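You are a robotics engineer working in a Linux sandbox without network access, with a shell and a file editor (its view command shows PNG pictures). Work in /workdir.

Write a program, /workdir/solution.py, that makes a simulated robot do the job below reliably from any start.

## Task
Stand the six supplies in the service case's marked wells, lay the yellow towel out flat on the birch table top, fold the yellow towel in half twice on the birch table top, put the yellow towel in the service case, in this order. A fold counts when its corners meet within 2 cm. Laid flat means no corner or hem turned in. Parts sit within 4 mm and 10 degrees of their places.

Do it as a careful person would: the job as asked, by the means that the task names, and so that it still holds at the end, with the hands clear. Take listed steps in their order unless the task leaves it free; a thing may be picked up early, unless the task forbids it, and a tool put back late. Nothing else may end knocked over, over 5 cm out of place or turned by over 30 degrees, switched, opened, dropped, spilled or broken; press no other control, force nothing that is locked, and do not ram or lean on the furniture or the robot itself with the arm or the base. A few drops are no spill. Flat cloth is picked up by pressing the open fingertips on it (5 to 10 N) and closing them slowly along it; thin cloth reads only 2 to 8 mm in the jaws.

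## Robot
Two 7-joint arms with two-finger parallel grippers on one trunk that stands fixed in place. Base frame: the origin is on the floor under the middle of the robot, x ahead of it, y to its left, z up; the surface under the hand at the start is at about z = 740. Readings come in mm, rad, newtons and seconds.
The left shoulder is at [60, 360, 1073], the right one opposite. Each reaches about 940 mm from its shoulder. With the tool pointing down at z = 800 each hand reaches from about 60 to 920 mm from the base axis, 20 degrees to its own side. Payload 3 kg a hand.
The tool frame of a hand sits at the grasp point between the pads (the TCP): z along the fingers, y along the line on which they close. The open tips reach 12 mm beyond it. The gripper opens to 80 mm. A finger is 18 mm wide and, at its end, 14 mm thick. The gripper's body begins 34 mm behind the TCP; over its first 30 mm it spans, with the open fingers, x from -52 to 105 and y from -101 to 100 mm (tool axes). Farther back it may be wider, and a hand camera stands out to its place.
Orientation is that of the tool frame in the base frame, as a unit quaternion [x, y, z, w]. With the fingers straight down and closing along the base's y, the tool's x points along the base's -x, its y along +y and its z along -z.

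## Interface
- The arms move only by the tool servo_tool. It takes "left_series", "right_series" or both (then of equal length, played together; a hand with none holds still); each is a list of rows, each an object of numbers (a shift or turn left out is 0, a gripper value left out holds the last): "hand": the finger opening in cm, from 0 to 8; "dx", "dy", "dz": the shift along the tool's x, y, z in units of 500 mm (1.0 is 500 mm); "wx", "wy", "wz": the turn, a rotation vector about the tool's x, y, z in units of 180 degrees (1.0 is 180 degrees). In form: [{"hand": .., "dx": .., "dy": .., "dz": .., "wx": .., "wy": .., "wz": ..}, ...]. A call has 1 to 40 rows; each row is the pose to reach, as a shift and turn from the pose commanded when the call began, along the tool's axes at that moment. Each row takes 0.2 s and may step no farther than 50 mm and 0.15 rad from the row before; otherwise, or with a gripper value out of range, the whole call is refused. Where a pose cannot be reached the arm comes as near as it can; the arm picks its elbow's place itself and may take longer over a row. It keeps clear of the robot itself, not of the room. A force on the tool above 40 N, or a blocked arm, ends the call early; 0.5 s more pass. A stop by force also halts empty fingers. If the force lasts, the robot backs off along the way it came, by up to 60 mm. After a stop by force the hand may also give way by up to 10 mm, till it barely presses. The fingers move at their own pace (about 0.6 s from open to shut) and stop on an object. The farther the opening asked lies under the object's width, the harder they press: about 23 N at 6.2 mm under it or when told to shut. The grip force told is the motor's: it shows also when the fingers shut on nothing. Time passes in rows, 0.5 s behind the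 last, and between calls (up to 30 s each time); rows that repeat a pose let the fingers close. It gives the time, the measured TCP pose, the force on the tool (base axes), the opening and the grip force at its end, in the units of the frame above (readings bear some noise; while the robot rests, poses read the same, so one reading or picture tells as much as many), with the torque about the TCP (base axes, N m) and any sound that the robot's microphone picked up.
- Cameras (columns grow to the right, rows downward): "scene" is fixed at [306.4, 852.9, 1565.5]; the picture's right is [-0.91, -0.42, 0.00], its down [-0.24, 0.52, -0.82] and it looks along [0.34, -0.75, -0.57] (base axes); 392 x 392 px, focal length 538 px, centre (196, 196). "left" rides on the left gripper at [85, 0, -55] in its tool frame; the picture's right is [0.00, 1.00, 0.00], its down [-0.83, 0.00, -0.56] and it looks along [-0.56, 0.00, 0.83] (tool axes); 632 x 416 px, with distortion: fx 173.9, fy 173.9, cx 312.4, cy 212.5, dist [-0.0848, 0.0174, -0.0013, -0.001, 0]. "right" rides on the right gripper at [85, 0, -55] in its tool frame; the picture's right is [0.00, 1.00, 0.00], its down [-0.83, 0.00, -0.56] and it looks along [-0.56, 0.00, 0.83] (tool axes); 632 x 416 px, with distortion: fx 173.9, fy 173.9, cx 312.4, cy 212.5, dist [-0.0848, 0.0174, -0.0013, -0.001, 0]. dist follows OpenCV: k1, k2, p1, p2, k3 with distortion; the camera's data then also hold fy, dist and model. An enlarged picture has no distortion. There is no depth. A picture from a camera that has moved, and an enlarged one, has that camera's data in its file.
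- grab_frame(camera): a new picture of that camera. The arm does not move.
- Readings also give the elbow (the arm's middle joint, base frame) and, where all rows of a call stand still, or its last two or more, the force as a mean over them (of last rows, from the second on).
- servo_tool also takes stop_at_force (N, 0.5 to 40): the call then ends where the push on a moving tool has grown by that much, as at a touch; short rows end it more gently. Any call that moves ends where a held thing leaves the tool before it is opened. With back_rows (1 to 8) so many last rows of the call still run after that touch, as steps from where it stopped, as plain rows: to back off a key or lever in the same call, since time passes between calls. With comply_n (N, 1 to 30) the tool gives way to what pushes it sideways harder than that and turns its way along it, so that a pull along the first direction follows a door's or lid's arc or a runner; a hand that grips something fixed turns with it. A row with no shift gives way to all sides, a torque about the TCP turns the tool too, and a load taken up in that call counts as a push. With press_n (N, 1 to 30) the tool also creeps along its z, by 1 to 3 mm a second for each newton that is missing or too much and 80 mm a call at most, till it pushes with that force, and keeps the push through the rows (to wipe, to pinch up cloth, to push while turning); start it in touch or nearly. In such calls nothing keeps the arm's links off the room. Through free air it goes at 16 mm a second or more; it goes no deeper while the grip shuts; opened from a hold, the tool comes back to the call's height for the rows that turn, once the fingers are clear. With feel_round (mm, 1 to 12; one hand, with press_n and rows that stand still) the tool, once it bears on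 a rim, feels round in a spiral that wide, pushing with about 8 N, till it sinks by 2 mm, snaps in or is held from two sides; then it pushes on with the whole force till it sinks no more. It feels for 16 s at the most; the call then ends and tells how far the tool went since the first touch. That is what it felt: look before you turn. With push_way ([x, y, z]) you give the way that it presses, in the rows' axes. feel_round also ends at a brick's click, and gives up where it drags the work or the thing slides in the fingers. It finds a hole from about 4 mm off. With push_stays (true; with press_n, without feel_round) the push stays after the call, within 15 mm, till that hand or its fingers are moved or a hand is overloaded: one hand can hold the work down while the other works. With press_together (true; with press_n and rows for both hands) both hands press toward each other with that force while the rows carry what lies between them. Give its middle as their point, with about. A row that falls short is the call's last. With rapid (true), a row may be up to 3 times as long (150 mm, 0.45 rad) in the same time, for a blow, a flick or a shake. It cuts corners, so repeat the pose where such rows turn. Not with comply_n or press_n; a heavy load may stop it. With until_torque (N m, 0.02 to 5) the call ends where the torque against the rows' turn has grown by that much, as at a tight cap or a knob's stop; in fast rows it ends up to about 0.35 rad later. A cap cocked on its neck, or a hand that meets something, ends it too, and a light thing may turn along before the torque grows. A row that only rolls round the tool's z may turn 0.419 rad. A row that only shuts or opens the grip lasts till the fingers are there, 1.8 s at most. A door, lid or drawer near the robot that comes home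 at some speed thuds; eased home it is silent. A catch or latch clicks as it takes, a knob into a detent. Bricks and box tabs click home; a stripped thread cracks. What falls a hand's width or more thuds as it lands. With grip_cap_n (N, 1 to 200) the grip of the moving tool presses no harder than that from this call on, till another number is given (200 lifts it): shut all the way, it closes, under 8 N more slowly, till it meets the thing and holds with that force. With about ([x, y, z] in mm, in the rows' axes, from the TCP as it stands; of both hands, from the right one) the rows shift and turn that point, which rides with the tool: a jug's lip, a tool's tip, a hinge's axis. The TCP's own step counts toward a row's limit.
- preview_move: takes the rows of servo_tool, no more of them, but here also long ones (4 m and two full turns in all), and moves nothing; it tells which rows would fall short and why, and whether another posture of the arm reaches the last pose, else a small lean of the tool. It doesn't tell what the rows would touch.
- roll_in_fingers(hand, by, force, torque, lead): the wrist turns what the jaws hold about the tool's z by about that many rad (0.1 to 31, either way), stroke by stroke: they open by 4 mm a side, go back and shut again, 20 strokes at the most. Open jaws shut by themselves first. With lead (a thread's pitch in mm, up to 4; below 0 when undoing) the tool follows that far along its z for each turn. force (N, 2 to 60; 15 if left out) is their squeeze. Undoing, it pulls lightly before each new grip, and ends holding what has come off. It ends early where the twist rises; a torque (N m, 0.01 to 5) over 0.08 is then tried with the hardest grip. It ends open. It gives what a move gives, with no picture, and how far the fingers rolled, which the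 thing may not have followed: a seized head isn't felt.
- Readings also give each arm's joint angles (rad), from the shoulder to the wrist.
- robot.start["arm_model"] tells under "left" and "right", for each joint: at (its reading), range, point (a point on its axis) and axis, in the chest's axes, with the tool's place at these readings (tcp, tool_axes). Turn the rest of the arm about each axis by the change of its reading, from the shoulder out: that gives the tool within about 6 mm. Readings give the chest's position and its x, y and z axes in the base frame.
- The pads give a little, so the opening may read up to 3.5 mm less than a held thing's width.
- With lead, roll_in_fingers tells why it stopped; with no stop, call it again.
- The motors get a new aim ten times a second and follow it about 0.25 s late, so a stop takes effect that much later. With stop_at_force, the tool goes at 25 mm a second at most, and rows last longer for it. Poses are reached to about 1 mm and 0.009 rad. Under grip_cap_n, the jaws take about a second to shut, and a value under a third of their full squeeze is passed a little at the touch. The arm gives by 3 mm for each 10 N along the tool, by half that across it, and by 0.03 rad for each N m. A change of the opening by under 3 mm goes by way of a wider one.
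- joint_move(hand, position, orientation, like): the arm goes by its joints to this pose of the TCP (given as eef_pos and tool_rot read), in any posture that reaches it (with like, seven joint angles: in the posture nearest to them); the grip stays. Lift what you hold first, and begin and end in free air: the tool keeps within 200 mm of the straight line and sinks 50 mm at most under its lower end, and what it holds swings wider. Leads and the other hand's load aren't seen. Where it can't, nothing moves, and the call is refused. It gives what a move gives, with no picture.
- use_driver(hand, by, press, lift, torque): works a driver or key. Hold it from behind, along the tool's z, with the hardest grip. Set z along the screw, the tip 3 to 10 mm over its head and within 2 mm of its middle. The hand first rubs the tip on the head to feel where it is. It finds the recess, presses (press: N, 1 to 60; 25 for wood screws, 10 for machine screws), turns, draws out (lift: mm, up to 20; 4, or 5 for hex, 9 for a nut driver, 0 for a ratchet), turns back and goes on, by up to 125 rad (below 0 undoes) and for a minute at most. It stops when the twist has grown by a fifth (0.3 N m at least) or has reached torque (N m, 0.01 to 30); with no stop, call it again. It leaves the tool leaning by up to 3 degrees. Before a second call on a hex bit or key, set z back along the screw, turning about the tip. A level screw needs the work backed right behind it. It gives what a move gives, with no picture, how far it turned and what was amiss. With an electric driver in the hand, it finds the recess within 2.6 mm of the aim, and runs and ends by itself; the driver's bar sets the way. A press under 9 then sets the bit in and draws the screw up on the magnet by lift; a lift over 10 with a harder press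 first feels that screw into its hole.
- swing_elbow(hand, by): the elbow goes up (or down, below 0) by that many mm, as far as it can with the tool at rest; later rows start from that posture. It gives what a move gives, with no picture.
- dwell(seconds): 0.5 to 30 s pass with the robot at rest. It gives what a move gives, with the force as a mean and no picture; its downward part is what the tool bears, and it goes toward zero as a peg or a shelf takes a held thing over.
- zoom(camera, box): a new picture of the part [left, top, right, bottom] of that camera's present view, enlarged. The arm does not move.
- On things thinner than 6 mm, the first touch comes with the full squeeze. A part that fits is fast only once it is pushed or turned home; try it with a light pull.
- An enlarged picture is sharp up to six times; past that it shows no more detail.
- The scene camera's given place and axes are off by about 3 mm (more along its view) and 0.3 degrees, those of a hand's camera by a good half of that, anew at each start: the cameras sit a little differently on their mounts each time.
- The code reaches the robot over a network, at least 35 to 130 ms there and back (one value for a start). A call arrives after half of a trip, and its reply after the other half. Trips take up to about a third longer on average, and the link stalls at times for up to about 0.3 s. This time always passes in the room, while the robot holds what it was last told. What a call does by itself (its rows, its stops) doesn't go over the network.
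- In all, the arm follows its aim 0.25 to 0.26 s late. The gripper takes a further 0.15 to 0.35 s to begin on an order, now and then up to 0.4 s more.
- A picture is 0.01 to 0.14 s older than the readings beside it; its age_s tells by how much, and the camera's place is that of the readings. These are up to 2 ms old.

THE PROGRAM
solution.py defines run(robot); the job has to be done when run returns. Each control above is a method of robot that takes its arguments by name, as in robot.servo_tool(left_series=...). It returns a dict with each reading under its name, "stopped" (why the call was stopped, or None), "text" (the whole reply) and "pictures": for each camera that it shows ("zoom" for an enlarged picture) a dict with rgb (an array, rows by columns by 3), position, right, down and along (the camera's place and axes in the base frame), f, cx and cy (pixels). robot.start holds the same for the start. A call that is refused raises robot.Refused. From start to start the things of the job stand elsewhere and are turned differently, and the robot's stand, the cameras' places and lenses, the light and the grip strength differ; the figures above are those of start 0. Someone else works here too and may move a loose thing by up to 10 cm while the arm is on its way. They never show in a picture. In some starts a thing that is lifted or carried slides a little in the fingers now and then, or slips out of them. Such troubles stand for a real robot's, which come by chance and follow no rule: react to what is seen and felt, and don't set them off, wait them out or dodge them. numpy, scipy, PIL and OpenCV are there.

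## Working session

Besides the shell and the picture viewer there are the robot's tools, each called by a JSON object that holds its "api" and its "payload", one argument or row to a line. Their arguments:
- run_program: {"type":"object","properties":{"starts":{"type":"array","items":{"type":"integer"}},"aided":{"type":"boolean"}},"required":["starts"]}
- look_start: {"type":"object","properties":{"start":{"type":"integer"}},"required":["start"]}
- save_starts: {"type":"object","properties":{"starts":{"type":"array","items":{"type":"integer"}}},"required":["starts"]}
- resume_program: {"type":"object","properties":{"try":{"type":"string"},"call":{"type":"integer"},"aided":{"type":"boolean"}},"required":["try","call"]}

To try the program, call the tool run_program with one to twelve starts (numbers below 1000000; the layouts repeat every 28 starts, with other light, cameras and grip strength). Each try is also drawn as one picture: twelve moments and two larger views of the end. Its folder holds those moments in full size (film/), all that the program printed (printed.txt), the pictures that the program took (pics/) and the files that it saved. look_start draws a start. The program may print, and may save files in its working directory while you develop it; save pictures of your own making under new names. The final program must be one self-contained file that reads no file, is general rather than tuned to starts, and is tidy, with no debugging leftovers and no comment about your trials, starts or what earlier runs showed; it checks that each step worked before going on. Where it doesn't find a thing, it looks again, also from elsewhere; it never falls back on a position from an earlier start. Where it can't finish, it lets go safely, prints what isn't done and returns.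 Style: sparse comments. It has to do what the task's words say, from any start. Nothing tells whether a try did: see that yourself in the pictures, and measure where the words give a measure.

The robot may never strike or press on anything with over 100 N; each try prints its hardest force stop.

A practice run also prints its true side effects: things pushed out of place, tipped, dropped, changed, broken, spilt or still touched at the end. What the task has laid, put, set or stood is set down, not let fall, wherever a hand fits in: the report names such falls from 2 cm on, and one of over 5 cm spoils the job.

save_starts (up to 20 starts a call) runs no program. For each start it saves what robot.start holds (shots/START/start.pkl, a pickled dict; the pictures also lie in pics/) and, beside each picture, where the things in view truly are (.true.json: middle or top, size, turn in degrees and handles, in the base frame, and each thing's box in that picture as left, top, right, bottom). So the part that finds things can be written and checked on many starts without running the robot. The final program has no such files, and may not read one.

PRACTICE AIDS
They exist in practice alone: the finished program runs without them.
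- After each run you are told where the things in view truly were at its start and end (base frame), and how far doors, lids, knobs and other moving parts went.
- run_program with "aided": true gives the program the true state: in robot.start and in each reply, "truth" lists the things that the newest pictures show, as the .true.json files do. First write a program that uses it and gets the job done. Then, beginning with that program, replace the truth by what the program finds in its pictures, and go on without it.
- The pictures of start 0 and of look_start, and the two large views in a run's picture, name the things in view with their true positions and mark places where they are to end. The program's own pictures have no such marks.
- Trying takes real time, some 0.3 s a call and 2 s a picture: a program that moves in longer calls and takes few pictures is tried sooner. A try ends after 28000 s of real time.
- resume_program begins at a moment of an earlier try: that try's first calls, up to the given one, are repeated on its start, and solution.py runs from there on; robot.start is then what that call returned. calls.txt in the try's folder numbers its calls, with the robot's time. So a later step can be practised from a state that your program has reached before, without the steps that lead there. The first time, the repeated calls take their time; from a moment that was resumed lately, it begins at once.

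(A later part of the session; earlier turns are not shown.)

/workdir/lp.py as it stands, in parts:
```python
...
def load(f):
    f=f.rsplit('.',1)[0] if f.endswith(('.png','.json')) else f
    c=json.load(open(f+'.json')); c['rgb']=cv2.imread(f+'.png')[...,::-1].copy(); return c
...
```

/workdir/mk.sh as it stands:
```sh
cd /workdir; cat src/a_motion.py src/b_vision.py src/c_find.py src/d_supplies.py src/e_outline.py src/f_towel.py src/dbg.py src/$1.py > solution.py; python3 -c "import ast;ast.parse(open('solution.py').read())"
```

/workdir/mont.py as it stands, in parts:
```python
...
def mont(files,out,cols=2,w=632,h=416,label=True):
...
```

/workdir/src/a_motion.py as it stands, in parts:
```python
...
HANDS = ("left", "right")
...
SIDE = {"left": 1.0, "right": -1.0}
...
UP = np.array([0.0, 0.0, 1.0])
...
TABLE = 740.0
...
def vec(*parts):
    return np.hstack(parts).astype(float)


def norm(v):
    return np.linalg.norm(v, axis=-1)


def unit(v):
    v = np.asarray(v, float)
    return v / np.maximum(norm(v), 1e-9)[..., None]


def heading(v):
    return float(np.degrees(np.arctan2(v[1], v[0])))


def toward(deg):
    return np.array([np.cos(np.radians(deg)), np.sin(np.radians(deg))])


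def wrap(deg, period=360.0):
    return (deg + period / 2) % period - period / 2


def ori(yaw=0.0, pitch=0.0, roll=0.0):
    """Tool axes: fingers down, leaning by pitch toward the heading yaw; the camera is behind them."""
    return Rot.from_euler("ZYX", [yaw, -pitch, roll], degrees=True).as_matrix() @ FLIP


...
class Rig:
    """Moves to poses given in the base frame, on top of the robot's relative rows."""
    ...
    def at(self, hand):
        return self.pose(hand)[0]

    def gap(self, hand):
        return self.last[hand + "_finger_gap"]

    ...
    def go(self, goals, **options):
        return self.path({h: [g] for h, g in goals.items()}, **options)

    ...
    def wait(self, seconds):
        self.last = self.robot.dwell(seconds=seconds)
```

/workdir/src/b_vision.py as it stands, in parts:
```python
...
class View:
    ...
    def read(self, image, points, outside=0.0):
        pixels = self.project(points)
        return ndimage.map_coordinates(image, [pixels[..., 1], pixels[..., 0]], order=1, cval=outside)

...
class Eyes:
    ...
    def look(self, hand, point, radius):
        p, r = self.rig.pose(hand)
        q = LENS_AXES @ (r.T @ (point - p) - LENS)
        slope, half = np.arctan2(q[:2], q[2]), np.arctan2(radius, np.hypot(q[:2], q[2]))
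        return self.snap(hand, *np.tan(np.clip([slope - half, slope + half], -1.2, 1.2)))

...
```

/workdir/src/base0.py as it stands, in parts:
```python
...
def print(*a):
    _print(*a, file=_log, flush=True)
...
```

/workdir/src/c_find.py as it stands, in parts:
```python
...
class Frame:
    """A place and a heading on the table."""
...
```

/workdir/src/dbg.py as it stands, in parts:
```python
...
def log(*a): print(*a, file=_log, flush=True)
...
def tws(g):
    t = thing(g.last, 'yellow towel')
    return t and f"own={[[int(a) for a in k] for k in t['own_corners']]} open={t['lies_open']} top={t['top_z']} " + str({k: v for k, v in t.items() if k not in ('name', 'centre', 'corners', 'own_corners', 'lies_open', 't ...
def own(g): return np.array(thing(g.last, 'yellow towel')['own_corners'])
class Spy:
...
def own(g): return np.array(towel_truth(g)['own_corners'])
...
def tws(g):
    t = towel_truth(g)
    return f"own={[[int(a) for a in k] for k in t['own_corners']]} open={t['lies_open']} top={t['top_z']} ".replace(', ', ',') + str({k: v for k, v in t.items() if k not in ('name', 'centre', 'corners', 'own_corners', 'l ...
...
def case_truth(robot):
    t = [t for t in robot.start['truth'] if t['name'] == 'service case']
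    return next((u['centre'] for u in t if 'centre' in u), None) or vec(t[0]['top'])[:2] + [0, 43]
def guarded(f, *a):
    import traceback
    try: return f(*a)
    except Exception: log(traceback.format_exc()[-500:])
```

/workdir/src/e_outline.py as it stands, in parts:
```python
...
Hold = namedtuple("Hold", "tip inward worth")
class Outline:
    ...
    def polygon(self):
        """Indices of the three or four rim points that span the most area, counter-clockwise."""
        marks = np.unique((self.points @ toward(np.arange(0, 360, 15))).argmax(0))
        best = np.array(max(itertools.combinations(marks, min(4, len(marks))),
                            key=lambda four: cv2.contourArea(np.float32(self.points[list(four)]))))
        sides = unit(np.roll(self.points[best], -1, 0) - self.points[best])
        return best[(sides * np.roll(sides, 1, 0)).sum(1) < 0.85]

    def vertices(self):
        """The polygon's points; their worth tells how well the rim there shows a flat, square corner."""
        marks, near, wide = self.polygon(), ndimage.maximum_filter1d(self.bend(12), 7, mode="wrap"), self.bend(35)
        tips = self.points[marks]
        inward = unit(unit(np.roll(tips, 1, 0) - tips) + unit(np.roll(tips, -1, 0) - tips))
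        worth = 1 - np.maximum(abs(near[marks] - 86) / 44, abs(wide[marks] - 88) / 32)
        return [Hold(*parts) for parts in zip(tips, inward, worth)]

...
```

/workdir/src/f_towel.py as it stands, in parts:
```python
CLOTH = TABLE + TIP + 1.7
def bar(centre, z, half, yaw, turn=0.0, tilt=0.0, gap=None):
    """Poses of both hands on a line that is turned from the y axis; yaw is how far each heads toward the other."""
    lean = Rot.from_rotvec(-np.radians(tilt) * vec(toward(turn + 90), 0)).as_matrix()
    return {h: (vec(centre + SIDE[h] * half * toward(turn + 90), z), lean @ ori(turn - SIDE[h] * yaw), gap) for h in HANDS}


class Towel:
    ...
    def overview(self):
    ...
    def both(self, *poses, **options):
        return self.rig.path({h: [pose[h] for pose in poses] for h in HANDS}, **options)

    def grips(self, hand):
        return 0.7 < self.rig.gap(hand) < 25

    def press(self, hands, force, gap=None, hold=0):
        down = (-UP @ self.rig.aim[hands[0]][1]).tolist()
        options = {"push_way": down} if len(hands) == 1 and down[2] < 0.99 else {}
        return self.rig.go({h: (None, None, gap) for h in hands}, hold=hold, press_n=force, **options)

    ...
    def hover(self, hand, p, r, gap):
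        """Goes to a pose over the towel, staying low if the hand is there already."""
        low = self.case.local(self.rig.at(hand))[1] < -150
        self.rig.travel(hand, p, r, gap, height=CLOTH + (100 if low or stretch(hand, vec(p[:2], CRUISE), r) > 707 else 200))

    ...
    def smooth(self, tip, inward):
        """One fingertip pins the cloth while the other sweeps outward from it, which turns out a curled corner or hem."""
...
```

```bash
cd /workdir && cat src/d_supplies.py
```

```text
Job = namedtuple("Job", "supply hand offset width pick put goal")


def hand_boxes(gap):
    """The hand as boxes in tool axes, for the half with y above zero."""
    g = gap / 2
    return np.array([[(-9.5, g, -6), (9.5, g + 14.5, TIP)], [(-10.5, g + 8, -15), (10.5, g + 21, -6)],
                     [(-11, g + 12, -34), (11, g + 26.5, -15)], [(-20, 0, -110), (20, 103, -34)],
                     [(-52, 0, -80), (-29, 17, -39)], [(66, 0, -80), (107, 16, -35)]])


def clearance(p, r, gap, points):
    local = (points[norm(points - p) < 170] - p) @ r
    local[:, 1] = abs(local[:, 1])
    boxes = hand_boxes(gap)[:, :, None]
    return norm(np.maximum(np.maximum(boxes[:, 0] - local, local - boxes[:, 1]), 0)).min(initial=50)


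def supply_points(supply, foot, axis):
    circle = toward(np.arange(0, 360, 30)).T @ np.linalg.svd(axis[None])[2][1:]
    levels = [(supply.radius, z) for z in np.arange(supply.label + 5, 0, -9)]
    levels += [(supply.cap, supply.height), (supply.cap, supply.height - 9), (supply.cap / 3, supply.height)]
    return foot + np.vstack([radius * circle + z * axis for radius, z in levels])


def bench_points(case):
    """Room to keep out of: the case, the parts beside its wells and the leaflet that leans behind the supplies."""
    x, y = grid(np.zeros(2), 400, 10).reshape(-1, 2).T
    z = np.select([x >= 245, (y >= 200) & (x > -70), (abs(x) <= 100) & (abs(y) <= 150)],
                  [TABLE + (x - 240) * 1.6, TABLE + np.where(x > 90, 64, 28), RIM])
    return np.c_[case(np.c_[x, y]), z][z > 0]


def first_choice(options):
    return max(options, key=lambda option: option[0], default=(None, None))


def merit(hand, p, r, gap, points):
    """Rates a pose by the room around the hand and the ease of the arm; None if it will not do."""
    if not (in_reach(hand, p, r) and in_reach(hand, vec(p[:2], CRUISE), r)):
        return None
    room = clearance(p, r, gap, points)
    strain = 0.1 * max(stretch(hand, p, r) - 685, 0) + 0.004 * abs(wrist_turn(hand, p, angles(r)[0]) + 30)
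    return 20 + min(room, 10) - strain - 0.035 * abs(angles(r)[1]) if room > 1.5 else None


class Supplies:
    def __init__(self, rig, eyes):
        self.rig, self.eyes = rig, eyes
        self.case = None
        self.housed = set()
        self.seen = {}

    def loose(self):
        return [s for s in SUPPLIES if s not in self.housed]

    def locate_case(self):
        """Finds the case; a supply that no view shows in its well counts as loose again."""
        spots = [(650, 190), (650, -50), (650, 420), (480, 190), (780, 190), (480, -100), (600, -350)]
        looks = [(vec(spot) - [40, 0], vec(spot), 185) for spot in spots]
        if self.case:
            looks = [(self.case(x, y), self.case(0, 100), 130) for x, y in ((-130, 100), (-60, -30), (-90, 200))] + looks
        sure, sightings = set(), 0
        for eye, spot, radius in looks:
            hand = "left" if spot[1] > -60 else "right"
            view = self.eyes.look_from(hand, vec(eye, TABLE + 175 + radius), 0, vec(spot, DECK), radius)
            case, agreed = find_case(view, self.housed)
            log('case', case and (case.origin.round(1), round(case.yaw, 2)), len(agreed))
            if case:
                self.case, sure, sightings = case, sure | set(agreed), sightings + 1
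                if self.housed <= sure or sightings == 3:
                    break
        if not sightings:
            raise Failed("the service case was not found")
        self.housed &= sure

    def survey(self, first=()):
        """Looks for the loose supplies, place by place, each place from two sides."""
        places = [self.case(p) for p in ((160, 40), (130, -210), (10, -20), (160, 190), (-20, -300), (-200, 100),
                                         (-200, -150), (0, 250), (-200, 350), (-200, -400), (160, -90))]
        best = {s: best_of([]) for s in self.loose()}
        for spot in list(first) + places:
            hand = "left" if spot[1] > -30 else "right"
            views = [self.eyes.look_from(hand, vec(spot + [-90, y], TABLE + 290), 0, vec(spot, TABLE + 30), 150)
                     for y in (70, -70)]
            for supply in best:
                for find, handicap in ((find_standing, 0), (find_fallen, 0.1)):
                    if best[supply].score < 0.55:
                        seen = find(views, supply)
                        log('  see', supply.name, find.__name__, round(seen.score, 2), seen.score > .3 and (self.rig.robot.err(supply, seen.foot + seen.axis * supply.height / 2), seen.foot[2].round(), seen.axis.round(2)))
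                        if seen.score > best[supply].score + handicap:
                            best[supply] = seen
            if all(seen.score >= 0.55 for seen in best.values()):
                break
        self.seen = {s: seen for s, seen in best.items() if seen.score > 0.38}

    def obstacles(self, but):
        return np.vstack([bench_points(self.case)]
                         + [supply_points(s, vec(self.case(s.well), FLOOR), UP) for s in self.housed]
                         + [supply_points(s, seen.foot, seen.axis) for s, seen in self.seen.items() if s != but])

    def free_spot(self):
        """A bare patch of table that both hands reach."""
        middle = vec(400, 0)
        view = self.eyes.look_from("left", vec(middle, TABLE + 330), 0, vec(middle, TABLE), 230)
        places = grid(middle, 240, 4)
        bare = ndimage.median_filter(view.read(view.bare(), lifted(places, TABLE)) > 0.5, 3)
        worth = np.minimum(4 * ndimage.distance_transform_edt(bare), 135) - 0.15 * norm(places - middle)
        return places.reshape(-1, 2)[worth.argmax()]

    def plan_upright(self, supply, goal):
        """The hand, lean and headings with the most room around the supply and around its goal."""
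        def best_axes(hand, p, lean, gap):
            rated = ((merit(hand, p, r, gap, points), r) for r in (ori(yaw, lean) for yaw in range(-180, 180, 10)))
            return first_choice(option for option in rated if option[0])

        points, options = self.obstacles(supply), []
        slim = supply.cap < supply.radius - 2
        width = supply.cap + (supply.cap if slim else supply.radius)
        depths = (supply.height - supply.neck - 15.5,) if slim else (12, 4)
        for hand, depth, lean in itertools.product(HANDS, depths, (0, 8, -8, 16, -16, 24, -24, -34)):
            offset = (supply.height - depth) * UP
            here, pick = best_axes(hand, self.seen[supply].foot + offset, lean, width + 14)
            there, put = best_axes(hand, goal + offset, lean, width + 8) if here else (None, None)
            if there:
                options.append((here + there + 0.25 * depth, Job(supply, hand, offset, width, pick, put, goal)))
        return first_choice(options)[1]

    def plan_raise(self, supply):
        """Takes a lying supply at a slant, so that a quarter turn of the hand stands it up on the spot."""
        (_, foot, axis), points, options = self.seen[supply], self.obstacles(supply), []
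        pick, put = ori(heading(axis), -48), ori(heading(axis), 42)
        along = max(0.55 * supply.height, 33)
        offset = along * axis + (max(supply.radius + 2, 17) + TABLE - foot[2] - along * axis[2]) * UP
        goal = vec((foot + offset)[:2], TABLE)
        for hand in HANDS:
            rates = [merit(hand, p, r, 2 * supply.radius + 14, points) for p, r in ((foot + offset, pick), (goal + along * UP, put))]
            sideways = abs(np.sin(np.radians(wrist_turn(hand, goal, heading(axis)))))
            if all(rates) and sideways > 0.8 and self.case.local(goal)[0] < -200:
                options.append((sideways, Job(supply, hand, offset, 2 * supply.radius, pick, put, goal)))
        return first_choice(options)[1]

    def plan_lay(self, supply, spot):
        """Takes a fallen supply from above and lays it where there is room to raise it."""
        (_, foot, axis), points, options = self.seen[supply], self.obstacles(supply), []
        holds = [(z, supply.radius) for z in np.linspace(9, supply.label, 4)] + [(supply.height - 7, supply.cap)]
        for hand, (along, radius), flip, lean, roll, way in itertools.product(
                HANDS, holds, (0, 180), (0, 15, -15, -30), (0, 20, -20), (90, -90)):
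            offset = along * axis + max(2, 16 - supply.radius + abs(roll) * 0.4) * UP
            pick = ori(heading(axis) + flip, lean, roll)
            bearing = heading(spot - SHOULDER[hand][:2]) + way
            put = ori(bearing + flip, lean)
            rate = merit(hand, foot + offset, pick, 2 * radius + 8, points)
            if rate and in_reach(hand, vec(spot, TABLE), put):
                goal = vec(spot - along * toward(bearing), TABLE + supply.radius)
                rate -= 0.05 * abs(along - 0.45 * supply.height) + 0.15 * abs(roll)
                options.append((rate, Job(supply, hand, offset, 2 * radius, pick, put, goal)))
        return first_choice(options)[1]

    def next_job(self):
        loose = [s for s in self.loose() if s in self.seen]
        for supply in sorted(loose, key=lambda s: self.seen[s].axis[2] > 0.9):
            if self.seen[supply].axis[2] > 0.9:
                job = self.plan_upright(supply, vec(self.case(supply.well), FLOOR))
                if not job and self.case.local(self.seen[supply].foot)[0] > -150:
                    job = self.plan_upright(supply, vec(self.free_spot(), TABLE))
            else:
                job = self.plan_raise(supply) or self.plan_lay(supply, self.free_spot())
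            if job:
                return job
        return None

    def pick(self, job):
        """Grips the supply; False if it or its neighbours are no longer where they were seen."""
        rig, supply, hand = self.rig, job.supply, job.hand
        _, foot, axis = self.seen[supply]
        middle, opening = foot + 0.6 * supply.height * axis, job.width + 14
        rig.park(OTHER[hand])
        rig.travel(hand, vec((foot + job.offset)[:2], CRUISE), job.pick, 80, grip_cap_n=200)
        view = self.eyes.look(hand, middle, 125)
        for other in self.seen:
            seen = find_standing([view], other)
            if other != supply and seen.score > 0.6 and self.seen[other].axis[2] > 0.9:
                self.seen[other] = seen
        room = [clearance(foot + job.offset, job.pick, gap, self.obstacles(supply)) for gap in (opening, opening - 6)]
        opening -= 6 * (room[0] < 1.5)
        if max(room) < 0.5 or slide_supply([(view, view.likeness(supply.tint))], supply, foot, axis, 6).score < 0.25:
            return False
        over = job.offset + (supply.height * axis[2] - job.offset[2] + 17 if axis[2] > 0.9 else 35) * UP
        rig.move(hand, foot + over + 18 * UP, job.pick, opening, step=25)
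        view = self.eyes.look(hand, middle, 60)
        score, foot, _ = slide_supply([(view, view.likeness(supply.tint))], supply, foot, axis, 9)
        log(' hover', round(score, 2), rig.robot.err(supply, foot + axis * supply.height / 2))
        if score < 0.3:
            return False
        rig.settle(hand, foot + over, job.pick)
        if rig.move(hand, foot + job.offset, job.pick, step=4, stop_at_force=5):
            if norm(rig.at(hand) - foot - job.offset) > 5:
                return False
        else:
            rig.settle(hand, foot + job.offset, job.pick)
        rig.move(hand, gap=0)
        log(' shut', brief(rig, hand), job.width); inhand(rig, hand, supply)
        if abs(rig.gap(hand) - job.width + 1) > 4:
            rig.move(hand, gap=opening)
            return False
        return True

    def holding(self, job):
        return self.rig.gap(job.hand) > 8

    def carry(self, job, grip):
        """Takes the supply over its goal, no higher than the things on the way require."""
        rig, hand, points = self.rig, job.hand, self.obstacles(job.supply)
        start = rig.at(hand)[2] + 25
        upright = self.seen[job.supply].axis[2] > 0.9
        for z in np.arange(max(start, DECK + 28 + grip[2]) if upright else CRUISE - 30, CRUISE + 20, 8):
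            way = rig.arc(hand, job.goal + grip, job.put, height=z)
            poses = [blend(a, b, t) for a, b in zip(way, way[1:]) for t in np.linspace(0, 1, 12)]
            tall = points[points[:, 2] > z - grip[2] - 18, :2]
            if all(clearance(p, r, job.width, points) > 14 and norm(tall - p[:2]).min(initial=99) > job.supply.radius + 18
                   for p, r in poses):
                break
        rig.move(hand, way[0][0], step=12)
        return self.holding(job) and not rig.path({hand: way}, step=30) and self.holding(job)

    def let_go(self, job):
        self.rig.move(job.hand, gap=job.width + 8)
        self.rig.shift(job.hand, 50 * UP, step=12)

    def set_down(self, job, grip):
        rig, hand, supply = self.rig, job.hand, job.supply
        axis = job.put @ job.pick.T @ self.seen[supply].axis
        rig.move(hand, job.goal + grip + (18 - supply.height * min(axis[2], 0)) * UP, job.put, step=20)
        rig.move(hand, job.goal + grip - 6 * UP, job.put, step=2, stop_at_force=3)
        held = self.holding(job)
        self.let_go(job)
        self.seen[supply] = Sighting(1.0, job.goal, UP if axis[2] > 0.9 else vec(unit(axis[:2]), 0))
        return held

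    def insert(self, job, grip):
        rig, hand, well = self.rig, job.hand, job.goal[:2]
        found, score = find_ring(self.eyes.look(hand, vec(well, DECK), 55), job.supply, well, 6)
        log(' ring', round(score, 2), (found - well).round(1), (found - job.supply.well - rig.robot.all['service case']['centre'][:2]).round(1))
        if score < 0.35:
            rig.travel(hand, vec(well + 20 * toward(angles(job.put)[0]), CRUISE), job.put)
            found, score = find_ring(self.eyes.look(hand, vec(well, DECK), 55), job.supply, well, 9)
            if score < 0.35:
                return False
        rig.path({hand: [(vec(found, rig.at(hand)[2]), job.put, None), (vec(found, DECK + 18) + grip, None, None)]}, step=20)
        rig.settle(hand, vec(found, DECK + 18) + grip, job.put); inhand(rig, hand, job.supply)
        seat, down = vec(found, FLOOR) + grip, (-UP @ job.put).tolist()
        for left, options in ((0, None), (2, {"press_n": 5}), (14, {"press_n": 7, "feel_round": 4})):
            if self.holding(job) and rig.at(hand)[2] - seat[2] > left:
                if options:
                    rig.move(hand, hold=4, push_way=down, **options)
                else:
                    rig.move(hand, seat - 2 * UP, job.put, step=2.5, stop_at_force=4)
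                log(' down', options, round(rig.at(hand)[2] - seat[2], 1), brief(rig, hand)[:90])
        if not self.holding(job) or rig.at(hand)[2] - seat[2] > 14:
            return False
        self.let_go(job)
        self.case = Frame(self.case.origin + found - well, self.case.yaw)
        self.housed.add(job.supply)
        del self.seen[job.supply]
        return True

    def do(self, job):
        grip = job.put @ job.pick.T @ job.offset
        if not self.pick(job):
            return False
        if self.carry(job, grip) and (self.insert if job.goal[2] == FLOOR else self.set_down)(job, grip):
            return True
        if self.holding(job) and self.rig.gap(job.hand) < job.width + 3:
            back = job._replace(put=job.pick, goal=self.seen[job.supply].foot)
            self.rig.travel(job.hand, vec((back.goal + job.offset)[:2], CRUISE), job.pick)
            self.set_down(back, job.offset)
        else:
            self.housed.add(job.supply)
            self.rig.wait(3)
        return False

    def stow(self):
        self.locate_case()
        self.survey()
        for _ in range(24):
            job = self.next_job()
            if job: log(job.supply.name, job.hand, job.offset.round(), angles(job.pick).round(), angles(job.put).round(), job.goal.round())
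            if job and self.do(job):
                continue
            here = [self.rig.at(job.hand)[:2]] if job else []
            waiting = self.loose()
            self.locate_case()
            if not self.loose() or not job and self.loose() == waiting:
                break
            self.survey(here)
        if self.loose():
            raise Failed("not in their wells: " + ", ".join(s.name for s in self.loose()))
```

```bash
cd /workdir; cat tl.sh; ls runs | tail -30
```

```text
# towel log of the last batch + montage of overviews
cd /workdir; date; n=${N:-$(ls runs | tail -1 | cut -c1-3)}
for d in runs/${n}_*; do echo "== $d"; grep -v "calib\|changed by as much${X:+\\|$X}" $d/log.txt | cut -c1-${W:-170}; done
python3 - $n ${C:-4} <<'PY'
import sys,glob,pickle,cv2,numpy as np,lp,mont
rows=[];C=int(sys.argv[2])
for d in sorted(glob.glob(f'runs/{sys.argv[1]}_*')):
    try: notes=pickle.load(open(d+'/notes.pkl','rb'))
    except Exception: continue
    row=[]; pics=sorted(glob.glob(d+'/pics/*_zoom.png'))
    for n,pts,t in notes[-C:]:
        f=pics[(sum(' zoom' in l for l in open(d+'/calls.txt').readlines()[:n]) if sys.argv[1]=='042' else n)-1]
        try: c=lp.load(f)
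        except Exception: continue
        im=c['rgb'][...,::-1].copy()
        for i,k in enumerate(lp.project(c,t['own_corners'])): cv2.circle(im,tuple(int(a) for a in k),9,(255,0,0),1); cv2.putText(im,str(i),(int(k[0])+8,int(k[1])),0,.6,(255,0,0),1)
        im=im[:,90:542].copy(); cv2.putText(im,f'{d[9:]} {n}',(3,16),0,.6,(0,90,0),2); row.append(im)
    rows+=row+[np.zeros((9,9,3),np.uint8)]*(C-len(row))
R=len(rows)//C
mont.mont([rows[r*C+c] for c in range(C) for r in range(R)] if R>C else rows,'v/a.png',max(R,C),320,294)
PY
039_start5
039_start6
040_start3
040_start4
041_start0
041_start1
041_start10
041_start3
041_start5
041_start7
042_start0
042_start1
042_start2
042_start3
042_start4
042_start5
043_start1
044_start0
044_start1
044_start2
044_start3
044_start4
044_start5
045_start2
046_start0
046_start1
046_start2
046_start3
046_start4
046_start5
```

```bash
cd /workdir && cat src/e7.py | head -70; sed -n 1,45p src/c_find.py
```

```text
def run(robot):
    robot = Spy(robot)
    g = Rig(robot)
    K = own(g)[:, :2]
    A, B = (K[0] + K[3]) / 2, (K[1] + K[2]) / 2; a = heading(A - B) - 90; m = (A + B) / 2 - [0, 3]
    c = m - CC * toward(a); w = WW
    b = bar(g, c, a, w, 830, L, 0, 80)
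    g.go({'right': b['right']}); g.go({'left': b['left']})
    seq(g, [bar(g, c, a, w, 759, L, 0, 80)])
    both(g, hold=5, press_n=F)
    for G in STAGES:
        both(g, G, press_n=F)
    for h in HANDS: robot.zoom(camera=h, box=[202, 180, 422, 325])
    seq(g, [bar(g, c, a, w - 1, 800, 7)], step=15, hold=3)
    seq(g, [bar(g, c, a, w - 1, 915, 7)], step=15, hold=3)
    for h in HANDS: log(brief(g, h))
Supply = namedtuple("Supply", "name tint radius label neck cap height well")
SUPPLIES = (
    Supply("air duster", (-0.45, -0.5), 17.5, 67, 75, 10, 98, (64, 118.4)),
    Supply("screen cleaner", (-0.62, 0.55), 15, 55, 63, 8.7, 82, (2, 120.5)),
    Supply("swab tube", (0.2, 1.35), 10.5, 66, 73, 9.5, 85, (64, 76.4)),
    Supply("thermal paste", (0.65, 1.0), 13.5, 27, 34, 12.5, 46, (-58, 78)),
    Supply("fan oil", (1.15, 0.15), 12, 39, 47, 7, 66, (-58, 120.5)),
    Supply("solder tube", (0.42, -0.63), 9, 53, 60, 8, 72, (2, 76.5)),
)
Sighting = namedtuple("Sighting", "score foot axis")
FLOOR, DECK, RIM = TABLE + 7, TABLE + 28.5, TABLE + 33


class Frame:
    """A place and a heading on the table."""

    def __init__(self, origin, yaw):
        self.origin, self.yaw = vec(origin)[:2], yaw
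        self.axes = np.array([toward(yaw), toward(yaw + 90)])

    def __call__(self, *local):
        return self.origin + np.asarray(local[0] if len(local) == 1 else local, float) @ self.axes

    def local(self, points):
        return (np.asarray(points)[..., :2] - self.origin) @ self.axes.T

    @classmethod
    def through(cls, local, world):
        a, b = (np.asarray(p, float) @ [1, 1j] for p in (local, world))
        yaw = np.degrees(np.angle(np.sum((b - b.mean()) * np.conj(a - a.mean()))))
        return cls(np.mean(world, 0) - cls((0, 0), yaw)(np.mean(local, 0)), yaw)


def ring_score(view, shade, supply, places):
    circle = toward(np.arange(0, 360, 10)).T
    total = 0
    for extra, weight in ((2.3, 1), (-1.2, -1), (5.8, -1)):
        total = total + weight * view.read(shade, lifted(places[..., None, :] + (supply.radius + extra) * circle, DECK))
    return np.clip(total, 0, 1).mean(-1)


def ring_shade(view, supply):
    light = view.rgb.max(-1).astype(np.float32)
    return view.likeness(supply.tint, 0.35) * light / np.maximum(ndimage.maximum_filter(light, 7), 1)
```

```bash
cd /workdir && cat >> src/e_outline.py <<'EOF'
    def side(self, outward):
        """The middle of the side that faces this way."""
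        tips = self.points[self.polygon()]
        along = max(unit(np.roll(tips, -1, 0) - tips), key=lambda a: vec(a[1], -a[0]) @ outward)
        inward = vec(-along[1], along[0])
        band = self.points[self.points @ inward < (self.points @ inward).min() + 35]
        run = band @ along
        half = (run.min() + run.max()) / 2
        return Hold(half * along + (band[abs(run - half) < 30] @ inward).mean() * inward, inward, np.ptp(run))


EOF
cat > src/g_fold.py <<'EOF'
class Folder(Towel):
    def gather(self, poses, opening, force):
        """Both hands come down on the cloth and pinch up a ridge between them."""
        rig = self.rig
        for hand in HANDS[::-1]:
            self.hover(hand, poses[hand][0] + 60 * UP, poses[hand][1], opening)
        rig.go({h: (p + 6 * UP, r, opening) for h, (p, r) in poses.items()}, step=20)
        for _ in range(3):
            self.press(HANDS, force, opening, hold=5)
            if not self.press(HANDS, force, 0):
                break
        log(' gather', [(rig.at(h) - poses[h][0]).round(1).tolist() for h in HANDS], [rig.gap(h) for h in HANDS]); rel(rig)
        return all(self.grips(h) for h in HANDS)

    def span(self):
        left, right = self.rig.aim["left"][0], self.rig.aim["right"][0]
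        return (left + right)[:2] / 2, norm(left - right) / 2, wrap(heading(left - right) - 90)

    def halve(self, outline):
        """Lifts the towel by its middle line and trails it down in front of the case."""
        sides = {h: outline.side(vec(0, SIDE[h])) for h in HANDS}
        if not self.gather({h: (vec(s.tip + 16 * s.inward, CLOTH), ori(heading(s.inward))) for h, s in sides.items()}, 48, 6):
            return False
        centre, half, turn = self.span()
        wall, y = self.case(-100, 0)[0], 40

        def pose(x, z, tilt=0, gap=None):
            return bar(vec(wall + x, y), CLOTH + z, half, 90, 0, tilt, gap)

        self.both(bar(centre, CLOTH + 196, half, 90, turn), step=20)
        self.both(bar(vec(wall - 50, centre[1]), CLOTH + 196, half, 90), pose(-50, 196), pose(-26, 176), step=25, hold=6); rel(self.rig)
        self.both(pose(-26, 146), pose(-116, 111), pose(-201, 6, 18), step=15); rel(self.rig)
        self.both(pose(-201, 6, 18, 30), hold=1)
        self.both(pose(-240, 12, 18), pose(-240, 70, 10), step=10)
        self.where = vec(wall - 130, y)
        return True


EOF
cat >> src/dbg.py <<'EOF'
def rel(g, tag=''):
    l, r = g.at('left'), g.at('right'); m = (l + r) / 2; u = unit(vec((l - r)[:2], 0)); K = own(g)
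    Q = (K - m) @ np.array([np.cross(u, UP), u, UP]).T
    log('   rel' + tag, str(Q.round().astype(int).tolist()).replace(' ', ''), pairs(g))
def pairs(g):
    K = own(g); return 'pairs=' + str([int(round(norm(K[a] - K[b]))) for a, b in ((0, 1), (2, 3), (1, 2), (0, 3), (0, 2), (1, 3))]).replace(' ', '')
def resume(robot):
    robot = Spy(robot); g = Rig(robot); e = Eyes(g)
    return robot, g, e
EOF
sed -i 's#src/f_towel.py#src/f_towel.py src/g_fold.py#' mk.sh
grep -h calib runs/046_start4/log.txt runs/046_start5/log.txt; sed -n 90,97p runs/046_start4/calls.txt | cut -c1-150; grep -c . runs/046_start4/calls.txt; grep -h "view\[" runs/046_start4/log.txt | tail -1;  grep -h "view\[" runs/046_start5/log.txt | tail -1
```

```text
calib left [0.43 1.54 0.32] [-0.02 -0.04]
calib right [-1.45  0.34  1.69] [0.07 0.  ]
calib left [0.24 1.21 1.63] [ 0.01 -0.01]
calib right [-2.01 -0.08  0.66] [ 0.02 -0.02]
90 206.2 s servo_tool
91 207.2 s servo_tool
92 212.5 s servo_tool
93 212.6 s zoom
94 212.7 s zoom
94
view[94] t=212.5 area=0.947 own=[[686,-106,749],[677,-408,754],[390,-434,746],[385,-120,749]] open=0.94 top=759.0 
view[144] t=321.7 area=0.962 own=[[719,-368,742],[420,-361,759],[418,-55,748],[724,-79,741]] open=0.96 top=759.0 
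```

```bash
cd /workdir && python3 - <<'EOF'
s=open('src/dbg.py').read()
i=s.index('def resume(robot)')
s=s[:i]+'''def resume(robot):
    robot = Spy(robot); pics = {}
    for c in ('left', 'right', 'scene'):
        rep = robot.grab_frame(camera=c); pics.update(rep['pictures'])
    robot.start = dict(robot.dwell(seconds=0.5), pictures=pics, truth=rep['truth'])
    g = Rig(robot); e = Eyes(g)
    key = round(pics['left']['f'], 1), round(pics['left']['cx'], 1)
    if key in CAL:
        for h, v in zip(HANDS, CAL[key]): e.offset[h], e.cast[h] = vec(v[:3]), vec(v[3:])
    else: log('no calibration', key)
    return robot, g, e, Frame(case_truth(robot), 0)
'''
open('src/dbg.py','w').write(s)
EOF
cat > cal.py <<'EOF'
import glob,re,pickle
T={}
for f in sorted(glob.glob('runs/*/log.txt')):
    L=[l for l in open(f) if l.startswith('calib')]
    n=f.split('start')[1].split('/')[0]
    if len(L)>=2 and int(f[5:8])>40 and glob.glob(f'shots/{n}/start.pkl'): T[n]=[[float(x) for x in re.findall(r'-?\d+\.\d*',l)] for l in L[:2]]
out={}
for n,v in T.items():
    p=pickle.load(open(f'shots/{n}/start.pkl','rb'))['pictures']['left']; out[round(float(p['f']),1),round(float(p['cx']),1)]=v
print('CAL =',out)
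EOF
python3 cal.py > src/cal.py; cut -c1-200 src/cal.py; sed -i 's#src/dbg.py#src/dbg.py src/cal.py#' mk.sh
cat > src/e12.py <<'EOF'
def run(robot):
    robot, g, e, case = resume(robot)
    T = Folder(g, e, case)
    def go():
        T.where = own(g)[:, :2].mean(0)
        T.halve(T.overview())
        T.overview(); log(pairs(g))
    guarded(go)
EOF
sh mk.sh e12
```

```text
CAL = {(173.9, 312.4): [[0.43, 1.54, 0.32, -0.02, -0.04], [-1.45, 0.34, 1.69, 0.07, 0.0]]}
```

{"api": "resume_program", "payload": {
  "try": "046_start4",
  "call": 94,
  "aided": true
}}

```text
start 4: the program ran to its end; ended at 265 s after 24 calls; force stops 0; side effects: none; picture: runs/047_start4/film.png
truly, at the start (base frame, mm): air duster can middle [796.0, -143.0, 789.0], turned 12.0 degrees; screen cleaner bottle middle [811.0, 134.0, 781.0], turned -53.0 degrees; foam swab tube middle [826.0, 222.0, 782.0], turned -25.0 degrees; thermal paste jar middle [760.0, 75.0, 763.0], turned -78.0 degrees; fan oil bottle middle [777.0, 15.0, 773.0], turned 127.0 degrees; solder coil tube middle [784.0, -43.0, 776.0], turned 68.0 degrees; yellow towel middle [615.0, -237.0, 760.0], its own corners [[726.0, -203.0, 745.0], [685.0, -253.0, 741.0], [579.0, -325.0, 741.0], [537.0, -125.0, 759.0]], 25% lying open; birch table top top [661.0, 15.0, 740.0], turned 90.0 degrees; service case top [621.0, 47.0, 747.0], turned 90.0 degrees; service case middle [621.0, 90.0, 756.0], turned -90.0 degrees; tube shield middle [739.0, 305.0, 771.0], turned -90.0 degrees; fuse cap middle [683.0, 305.0, 753.0], turned -90.0 degrees; amplifier knob middle [627.0, 305.0, 749.0], turned -110.0 degrees; amplifier knob middle [571.0, 305.0, 749.0], turned -65.0 degrees; tube shield middle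 [795.0, 305.0, 771.0], turned -90.0 degrees; amplifier knob middle [627.0, 365.0, 749.0], turned -30.0 degrees
truly, at the end (base frame, mm): air duster can middle [796.0, -143.0, 789.0], turned 12.0 degrees; screen cleaner bottle middle [811.0, 134.0, 781.0], turned -53.0 degrees; foam swab tube middle [826.0, 222.0, 782.0], turned -25.0 degrees; thermal paste jar middle [760.0, 75.0, 763.0], turned -78.0 degrees; fan oil bottle middle [777.0, 15.0, 773.0], turned 127.0 degrees; solder coil tube middle [784.0, -43.0, 776.0], turned 68.0 degrees; yellow towel middle [394.0, 41.0, 743.0], its own corners [[464.0, 204.0, 748.0], [462.0, -106.0, 757.0], [465.0, -120.0, 741.0], [461.0, 196.0, 741.0]], 50% lying open; birch table top top [661.0, 15.0, 740.0], turned 90.0 degrees; service case top [621.0, 47.0, 747.0], turned 90.0 degrees; service case middle [621.0, 90.0, 756.0], turned -90.0 degrees; tube amplifier chassis middle [641.0, 565.0, 799.0], turned -90.0 degrees; amplifier knob middle [571.0, 365.0, 749.0], turned -130.0 degrees; amplifier knob middle [627.0, 365.0, 749.0], turned -30.0 degrees; preamp tube middle [649.0, 777.0, 782.0], turned -10.0 degrees; amplifier knob middle [571.0, 305.0, 749.0], turned -65.0 degrees; amplifier knob middle [627.0, 305.0, 749.0], turned -110.0 degrees
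```

```bash
cd /workdir && C=2 sh tl.sh
```

```text
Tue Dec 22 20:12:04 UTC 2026
== runs/047_start4
view[7] t=215.5 area=0.947 own=[[686,-106,749],[677,-408,754],[390,-434,746],[385,-120,749]] open=0.94 top=759.0 
 gather [[0.9, -2.9, 0.0], [1.1, 0.4, 0.0]] [3.0, 3.1]
   rel [[135,167,-9],[135,-142,0],[-133,-163,-8],[-133,152,-5]] pairs=[309,315,269,269,425,398]
   rel [[10,163,-151],[22,-141,-149],[-7,-159,-154],[-13,155,-149]] pairs=[304,314,34,24,322,298]
   rel [[144,164,-12],[142,-146,-3],[145,-160,-19],[142,156,-19]] pairs=[310,316,21,11,324,302]
   [19] left hand out of reach, approached as far as the arm can: row 9 (row 9: the arm can't take that pose from this posture; short by 5.0 mm and 0.017 rad)
   [20] left hand out of reach, approached as far as the arm can: row 4 (row 4: joint 5, 6 at its end (1 is at the shoulder); short by 11.0 mm and 0.0 rad)
view[24] t=264.8 area=0.501 own=[[464,204,748],[462,-106,757],[465,-120,741],[461,196,741]] open=0.5 top=757.0 
pairs=[310,316,21,11,324,302]
```

```bash
cd /workdir && cat mont.py; ls runs/047_start4/pics runs/047_start4/film; python3 -c "
import cv2,glob,numpy as np
p=sorted(glob.glob('runs/047_start4/pics/*_zoom.png'))
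a=[cv2.imread(p[i])[:,90:542] for i in (1,-1)]
cv2.imwrite('v/a.png',np.hstack(a))"
```

```text
import sys,cv2,numpy as np
def mont(files,out,cols=2,w=632,h=416,label=True):
    ims=[]
    for f in files:
        im=cv2.imread(f) if isinstance(f,str) else f
        s=min(w/im.shape[1],h/im.shape[0]); im=cv2.resize(im,None,fx=s,fy=s,interpolation=cv2.INTER_AREA if s<1 else cv2.INTER_CUBIC)
        o=np.zeros((h,w,3),np.uint8); o[:im.shape[0],:im.shape[1]]=im[:h,:w]
        if label and isinstance(f,str): cv2.putText(o,f.split('/')[-1][:-4],(3,13),0,.45,(0,255,0),1)
        ims.append(o)
    while len(ims)%cols: ims.append(np.zeros((h,w,3),np.uint8))
    cv2.imwrite(out,np.vstack([np.hstack(ims[i:i+cols]) for i in range(0,len(ims),cols)]))
if __name__=='__main__':
    mont(sys.argv[5:],sys.argv[1],int(sys.argv[2]),int(sys.argv[3]),int(sys.argv[4]))
runs/047_start4/film:
00_0s.png
01_19s.png
02_38s.png
03_57s.png
04_76s.png
05_97s.png
06_111s.png
07_138s.png
08_165s.png
09_199s.png
10_225s.png
11_265s.png

runs/047_start4/pics:
122_zoom.json
122_zoom.png
123_left.json
123_left.png
124_right.json
124_right.png
125_scene.json
125_scene.png
128_zoom.json
128_zoom.png
129_zoom.json
129_zoom.png
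148_zoom.json
148_zoom.png
149_zoom.json
149_zoom.png
```

View /workdir/v/a.png

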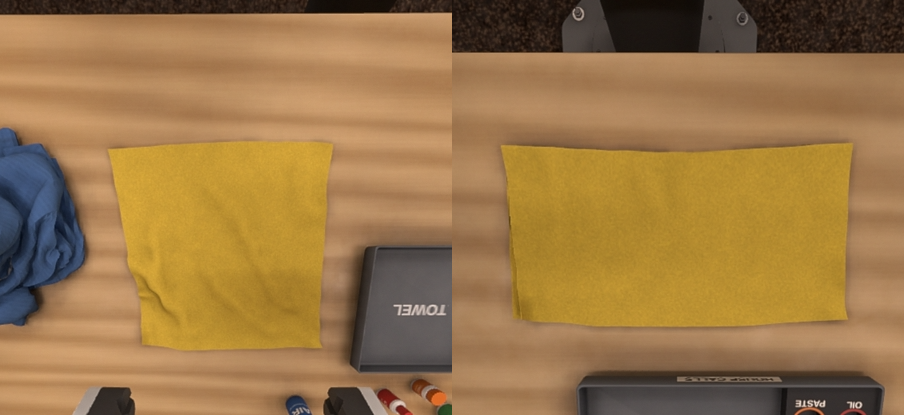

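```bash
cd /workdir && cat > src/e12.py <<'EOF'
def run(robot):
    robot, g, e, case = resume(robot)
    T = Folder(g, e, case)
    def go():
        T.where = own(g)[:, :2].mean(0)
        o = T.overview()
        for c in o.vertices():
            h = 'right'
            T.hover(h, vec(c.tip + 15 * c.inward + 25 * toward(heading(c.inward) + 90), CLOTH + 22), ori(heading(c.inward) + 90), 80) if 0 else None
            T.smooth(c.tip, c.inward)
            h = min(HANDS, key=lambda h: g.at(h)[2])
            e.look(h, vec(c.tip + 20 * c.inward, TABLE), 55); log(tws(g))
        g.wait(10)
        T.overview()
    guarded(go)
EOF
sh mk.sh e12
```

```text
(no output)
```

{"api": "resume_program", "payload": {
  "try": "046_start4",
  "call": 94,
  "aided": true
}}

```text
start 4: the program ran to its end; ended at 286 s after 40 calls; force stops 0; side effects: none; picture: runs/048_start4/film.png
truly, at the start (base frame, mm): air duster can middle [796.0, -143.0, 789.0], turned 12.0 degrees; screen cleaner bottle middle [811.0, 134.0, 781.0], turned -53.0 degrees; foam swab tube middle [826.0, 222.0, 782.0], turned -25.0 degrees; thermal paste jar middle [760.0, 75.0, 763.0], turned -78.0 degrees; fan oil bottle middle [777.0, 15.0, 773.0], turned 127.0 degrees; solder coil tube middle [784.0, -43.0, 776.0], turned 68.0 degrees; yellow towel middle [615.0, -237.0, 760.0], its own corners [[726.0, -203.0, 745.0], [685.0, -253.0, 741.0], [579.0, -325.0, 741.0], [537.0, -125.0, 759.0]], 25% lying open; birch table top top [661.0, 15.0, 740.0], turned 90.0 degrees; service case top [621.0, 47.0, 747.0], turned 90.0 degrees; service case middle [621.0, 90.0, 756.0], turned -90.0 degrees; tube shield middle [739.0, 305.0, 771.0], turned -90.0 degrees; fuse cap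 middle [683.0, 305.0, 753.0], turned -90.0 degrees; amplifier knob middle [627.0, 305.0, 749.0], turned -110.0 degrees; amplifier knob middle [571.0, 305.0, 749.0], turned -65.0 degrees; tube shield middle [795.0, 305.0, 771.0], turned -90.0 degrees; amplifier knob middle [627.0, 365.0, 749.0], turned -30.0 degrees
truly, at the end (base frame, mm): air duster can middle [796.0, -143.0, 789.0], turned 12.0 degrees; screen cleaner bottle middle [811.0, 134.0, 781.0], turned -53.0 degrees; foam swab tube middle [826.0, 222.0, 782.0], turned -25.0 degrees; thermal paste jar middle [760.0, 75.0, 763.0], turned -78.0 degrees; fan oil bottle middle [777.0, 15.0, 773.0], turned 127.0 degrees; solder coil tube middle [784.0, -43.0, 776.0], turned 68.0 degrees; yellow towel middle [536.0, -269.0, 742.0], its own corners [[687.0, -107.0, 749.0], [686.0, -414.0, 751.0], [389.0, -433.0, 746.0], [380.0, -118.0, 747.0]], 95% lying open; birch table top top [661.0, 15.0, 740.0], turned 90.0 degrees; service case top [621.0, 47.0, 747.0], turned 90.0 degrees; tube amplifier chassis middle [641.0, 565.0, 799.0], turned -90.0 degrees; amplifier knob middle [571.0, 365.0, 749.0], turned -130.0 degrees; amplifier knob middle [627.0, 365.0, 749.0], turned -30.0 degrees; preamp tube middle [649.0, 777.0, 782.0], turned -10.0 degrees; amplifier knob middle [571.0, 305.0, 749.0], turned -65.0 degrees; blue t-shirt middle [506.0, -604.0, 781.0], its own corners (two of the hem, then the upper outer ends) [[370.0, -560.0, 742.0], [506.0, -586.0, 741.0], [420.0, -680.0, 743.0], [436.0, -525.0, 741.0]], the middle of its top edge [645.0, -612.0, 749.0], 13% lying open; power tube middle [703.0, 777.0, 796.0], turned -125.0 degrees
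```

```bash
cd /workdir && cat > zl.sh <<'EOF'
# log of the last run + montage of its last $1 zoom pictures
cd /workdir; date; d=runs/$(ls runs | tail -1); grep -v "calib\|changed by as much" $d/log.txt | sed 's/hand out of reach, approached as far as the arm can//' | cut -c1-${W:-170}
[ -n "$1" ] && python3 mont.py v/a.png ${2:-3} ${3:-400} ${4:-264} $(ls $d/pics/*_zoom.png | tail -$1)
EOF
sh zl.sh 6
```

```text
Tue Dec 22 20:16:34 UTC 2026
view[7] t=215.5 area=0.947 own=[[686,-106,749],[677,-408,754],[390,-434,746],[385,-120,749]] open=0.94 top=759.0 
  smooth right 0 80 c2:2 -1.0 [0.7  1.32 4.24] [0.16, -0.14, 0.02]
own=[[686,-106,749],[677,-408,754],[389,-433,747],[385,-120,749]] open=0.94 top=759.0 
  smooth right 0 80 c1:5 -1.1 [-1.01  1.04  5.14] [0.18, 0.22, 0.0]
own=[[686,-106,749],[686,-414,751],[389,-433,746],[385,-120,749]] open=0.95 top=753.0 
  smooth right 0 80 c0:4 -1.1 [-1.12 -1.41  6.23] [-0.24, 0.2, 0.0]
own=[[687,-107,749],[686,-414,751],[389,-433,746],[385,-120,749]] open=0.95 top=753.0 
  smooth right 0 80 c3:5 -0.9 [ 1.52 -1.48  6.81] [-0.26, -0.24, -0.01]
own=[[687,-107,749],[686,-414,751],[389,-433,746],[380,-118,747]] open=0.95 top=753.0 
view[40] t=285.4 area=0.958 own=[[687,-107,749],[686,-414,751],[389,-433,746],[380,-118,747]] open=0.95 top=753.0 
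```

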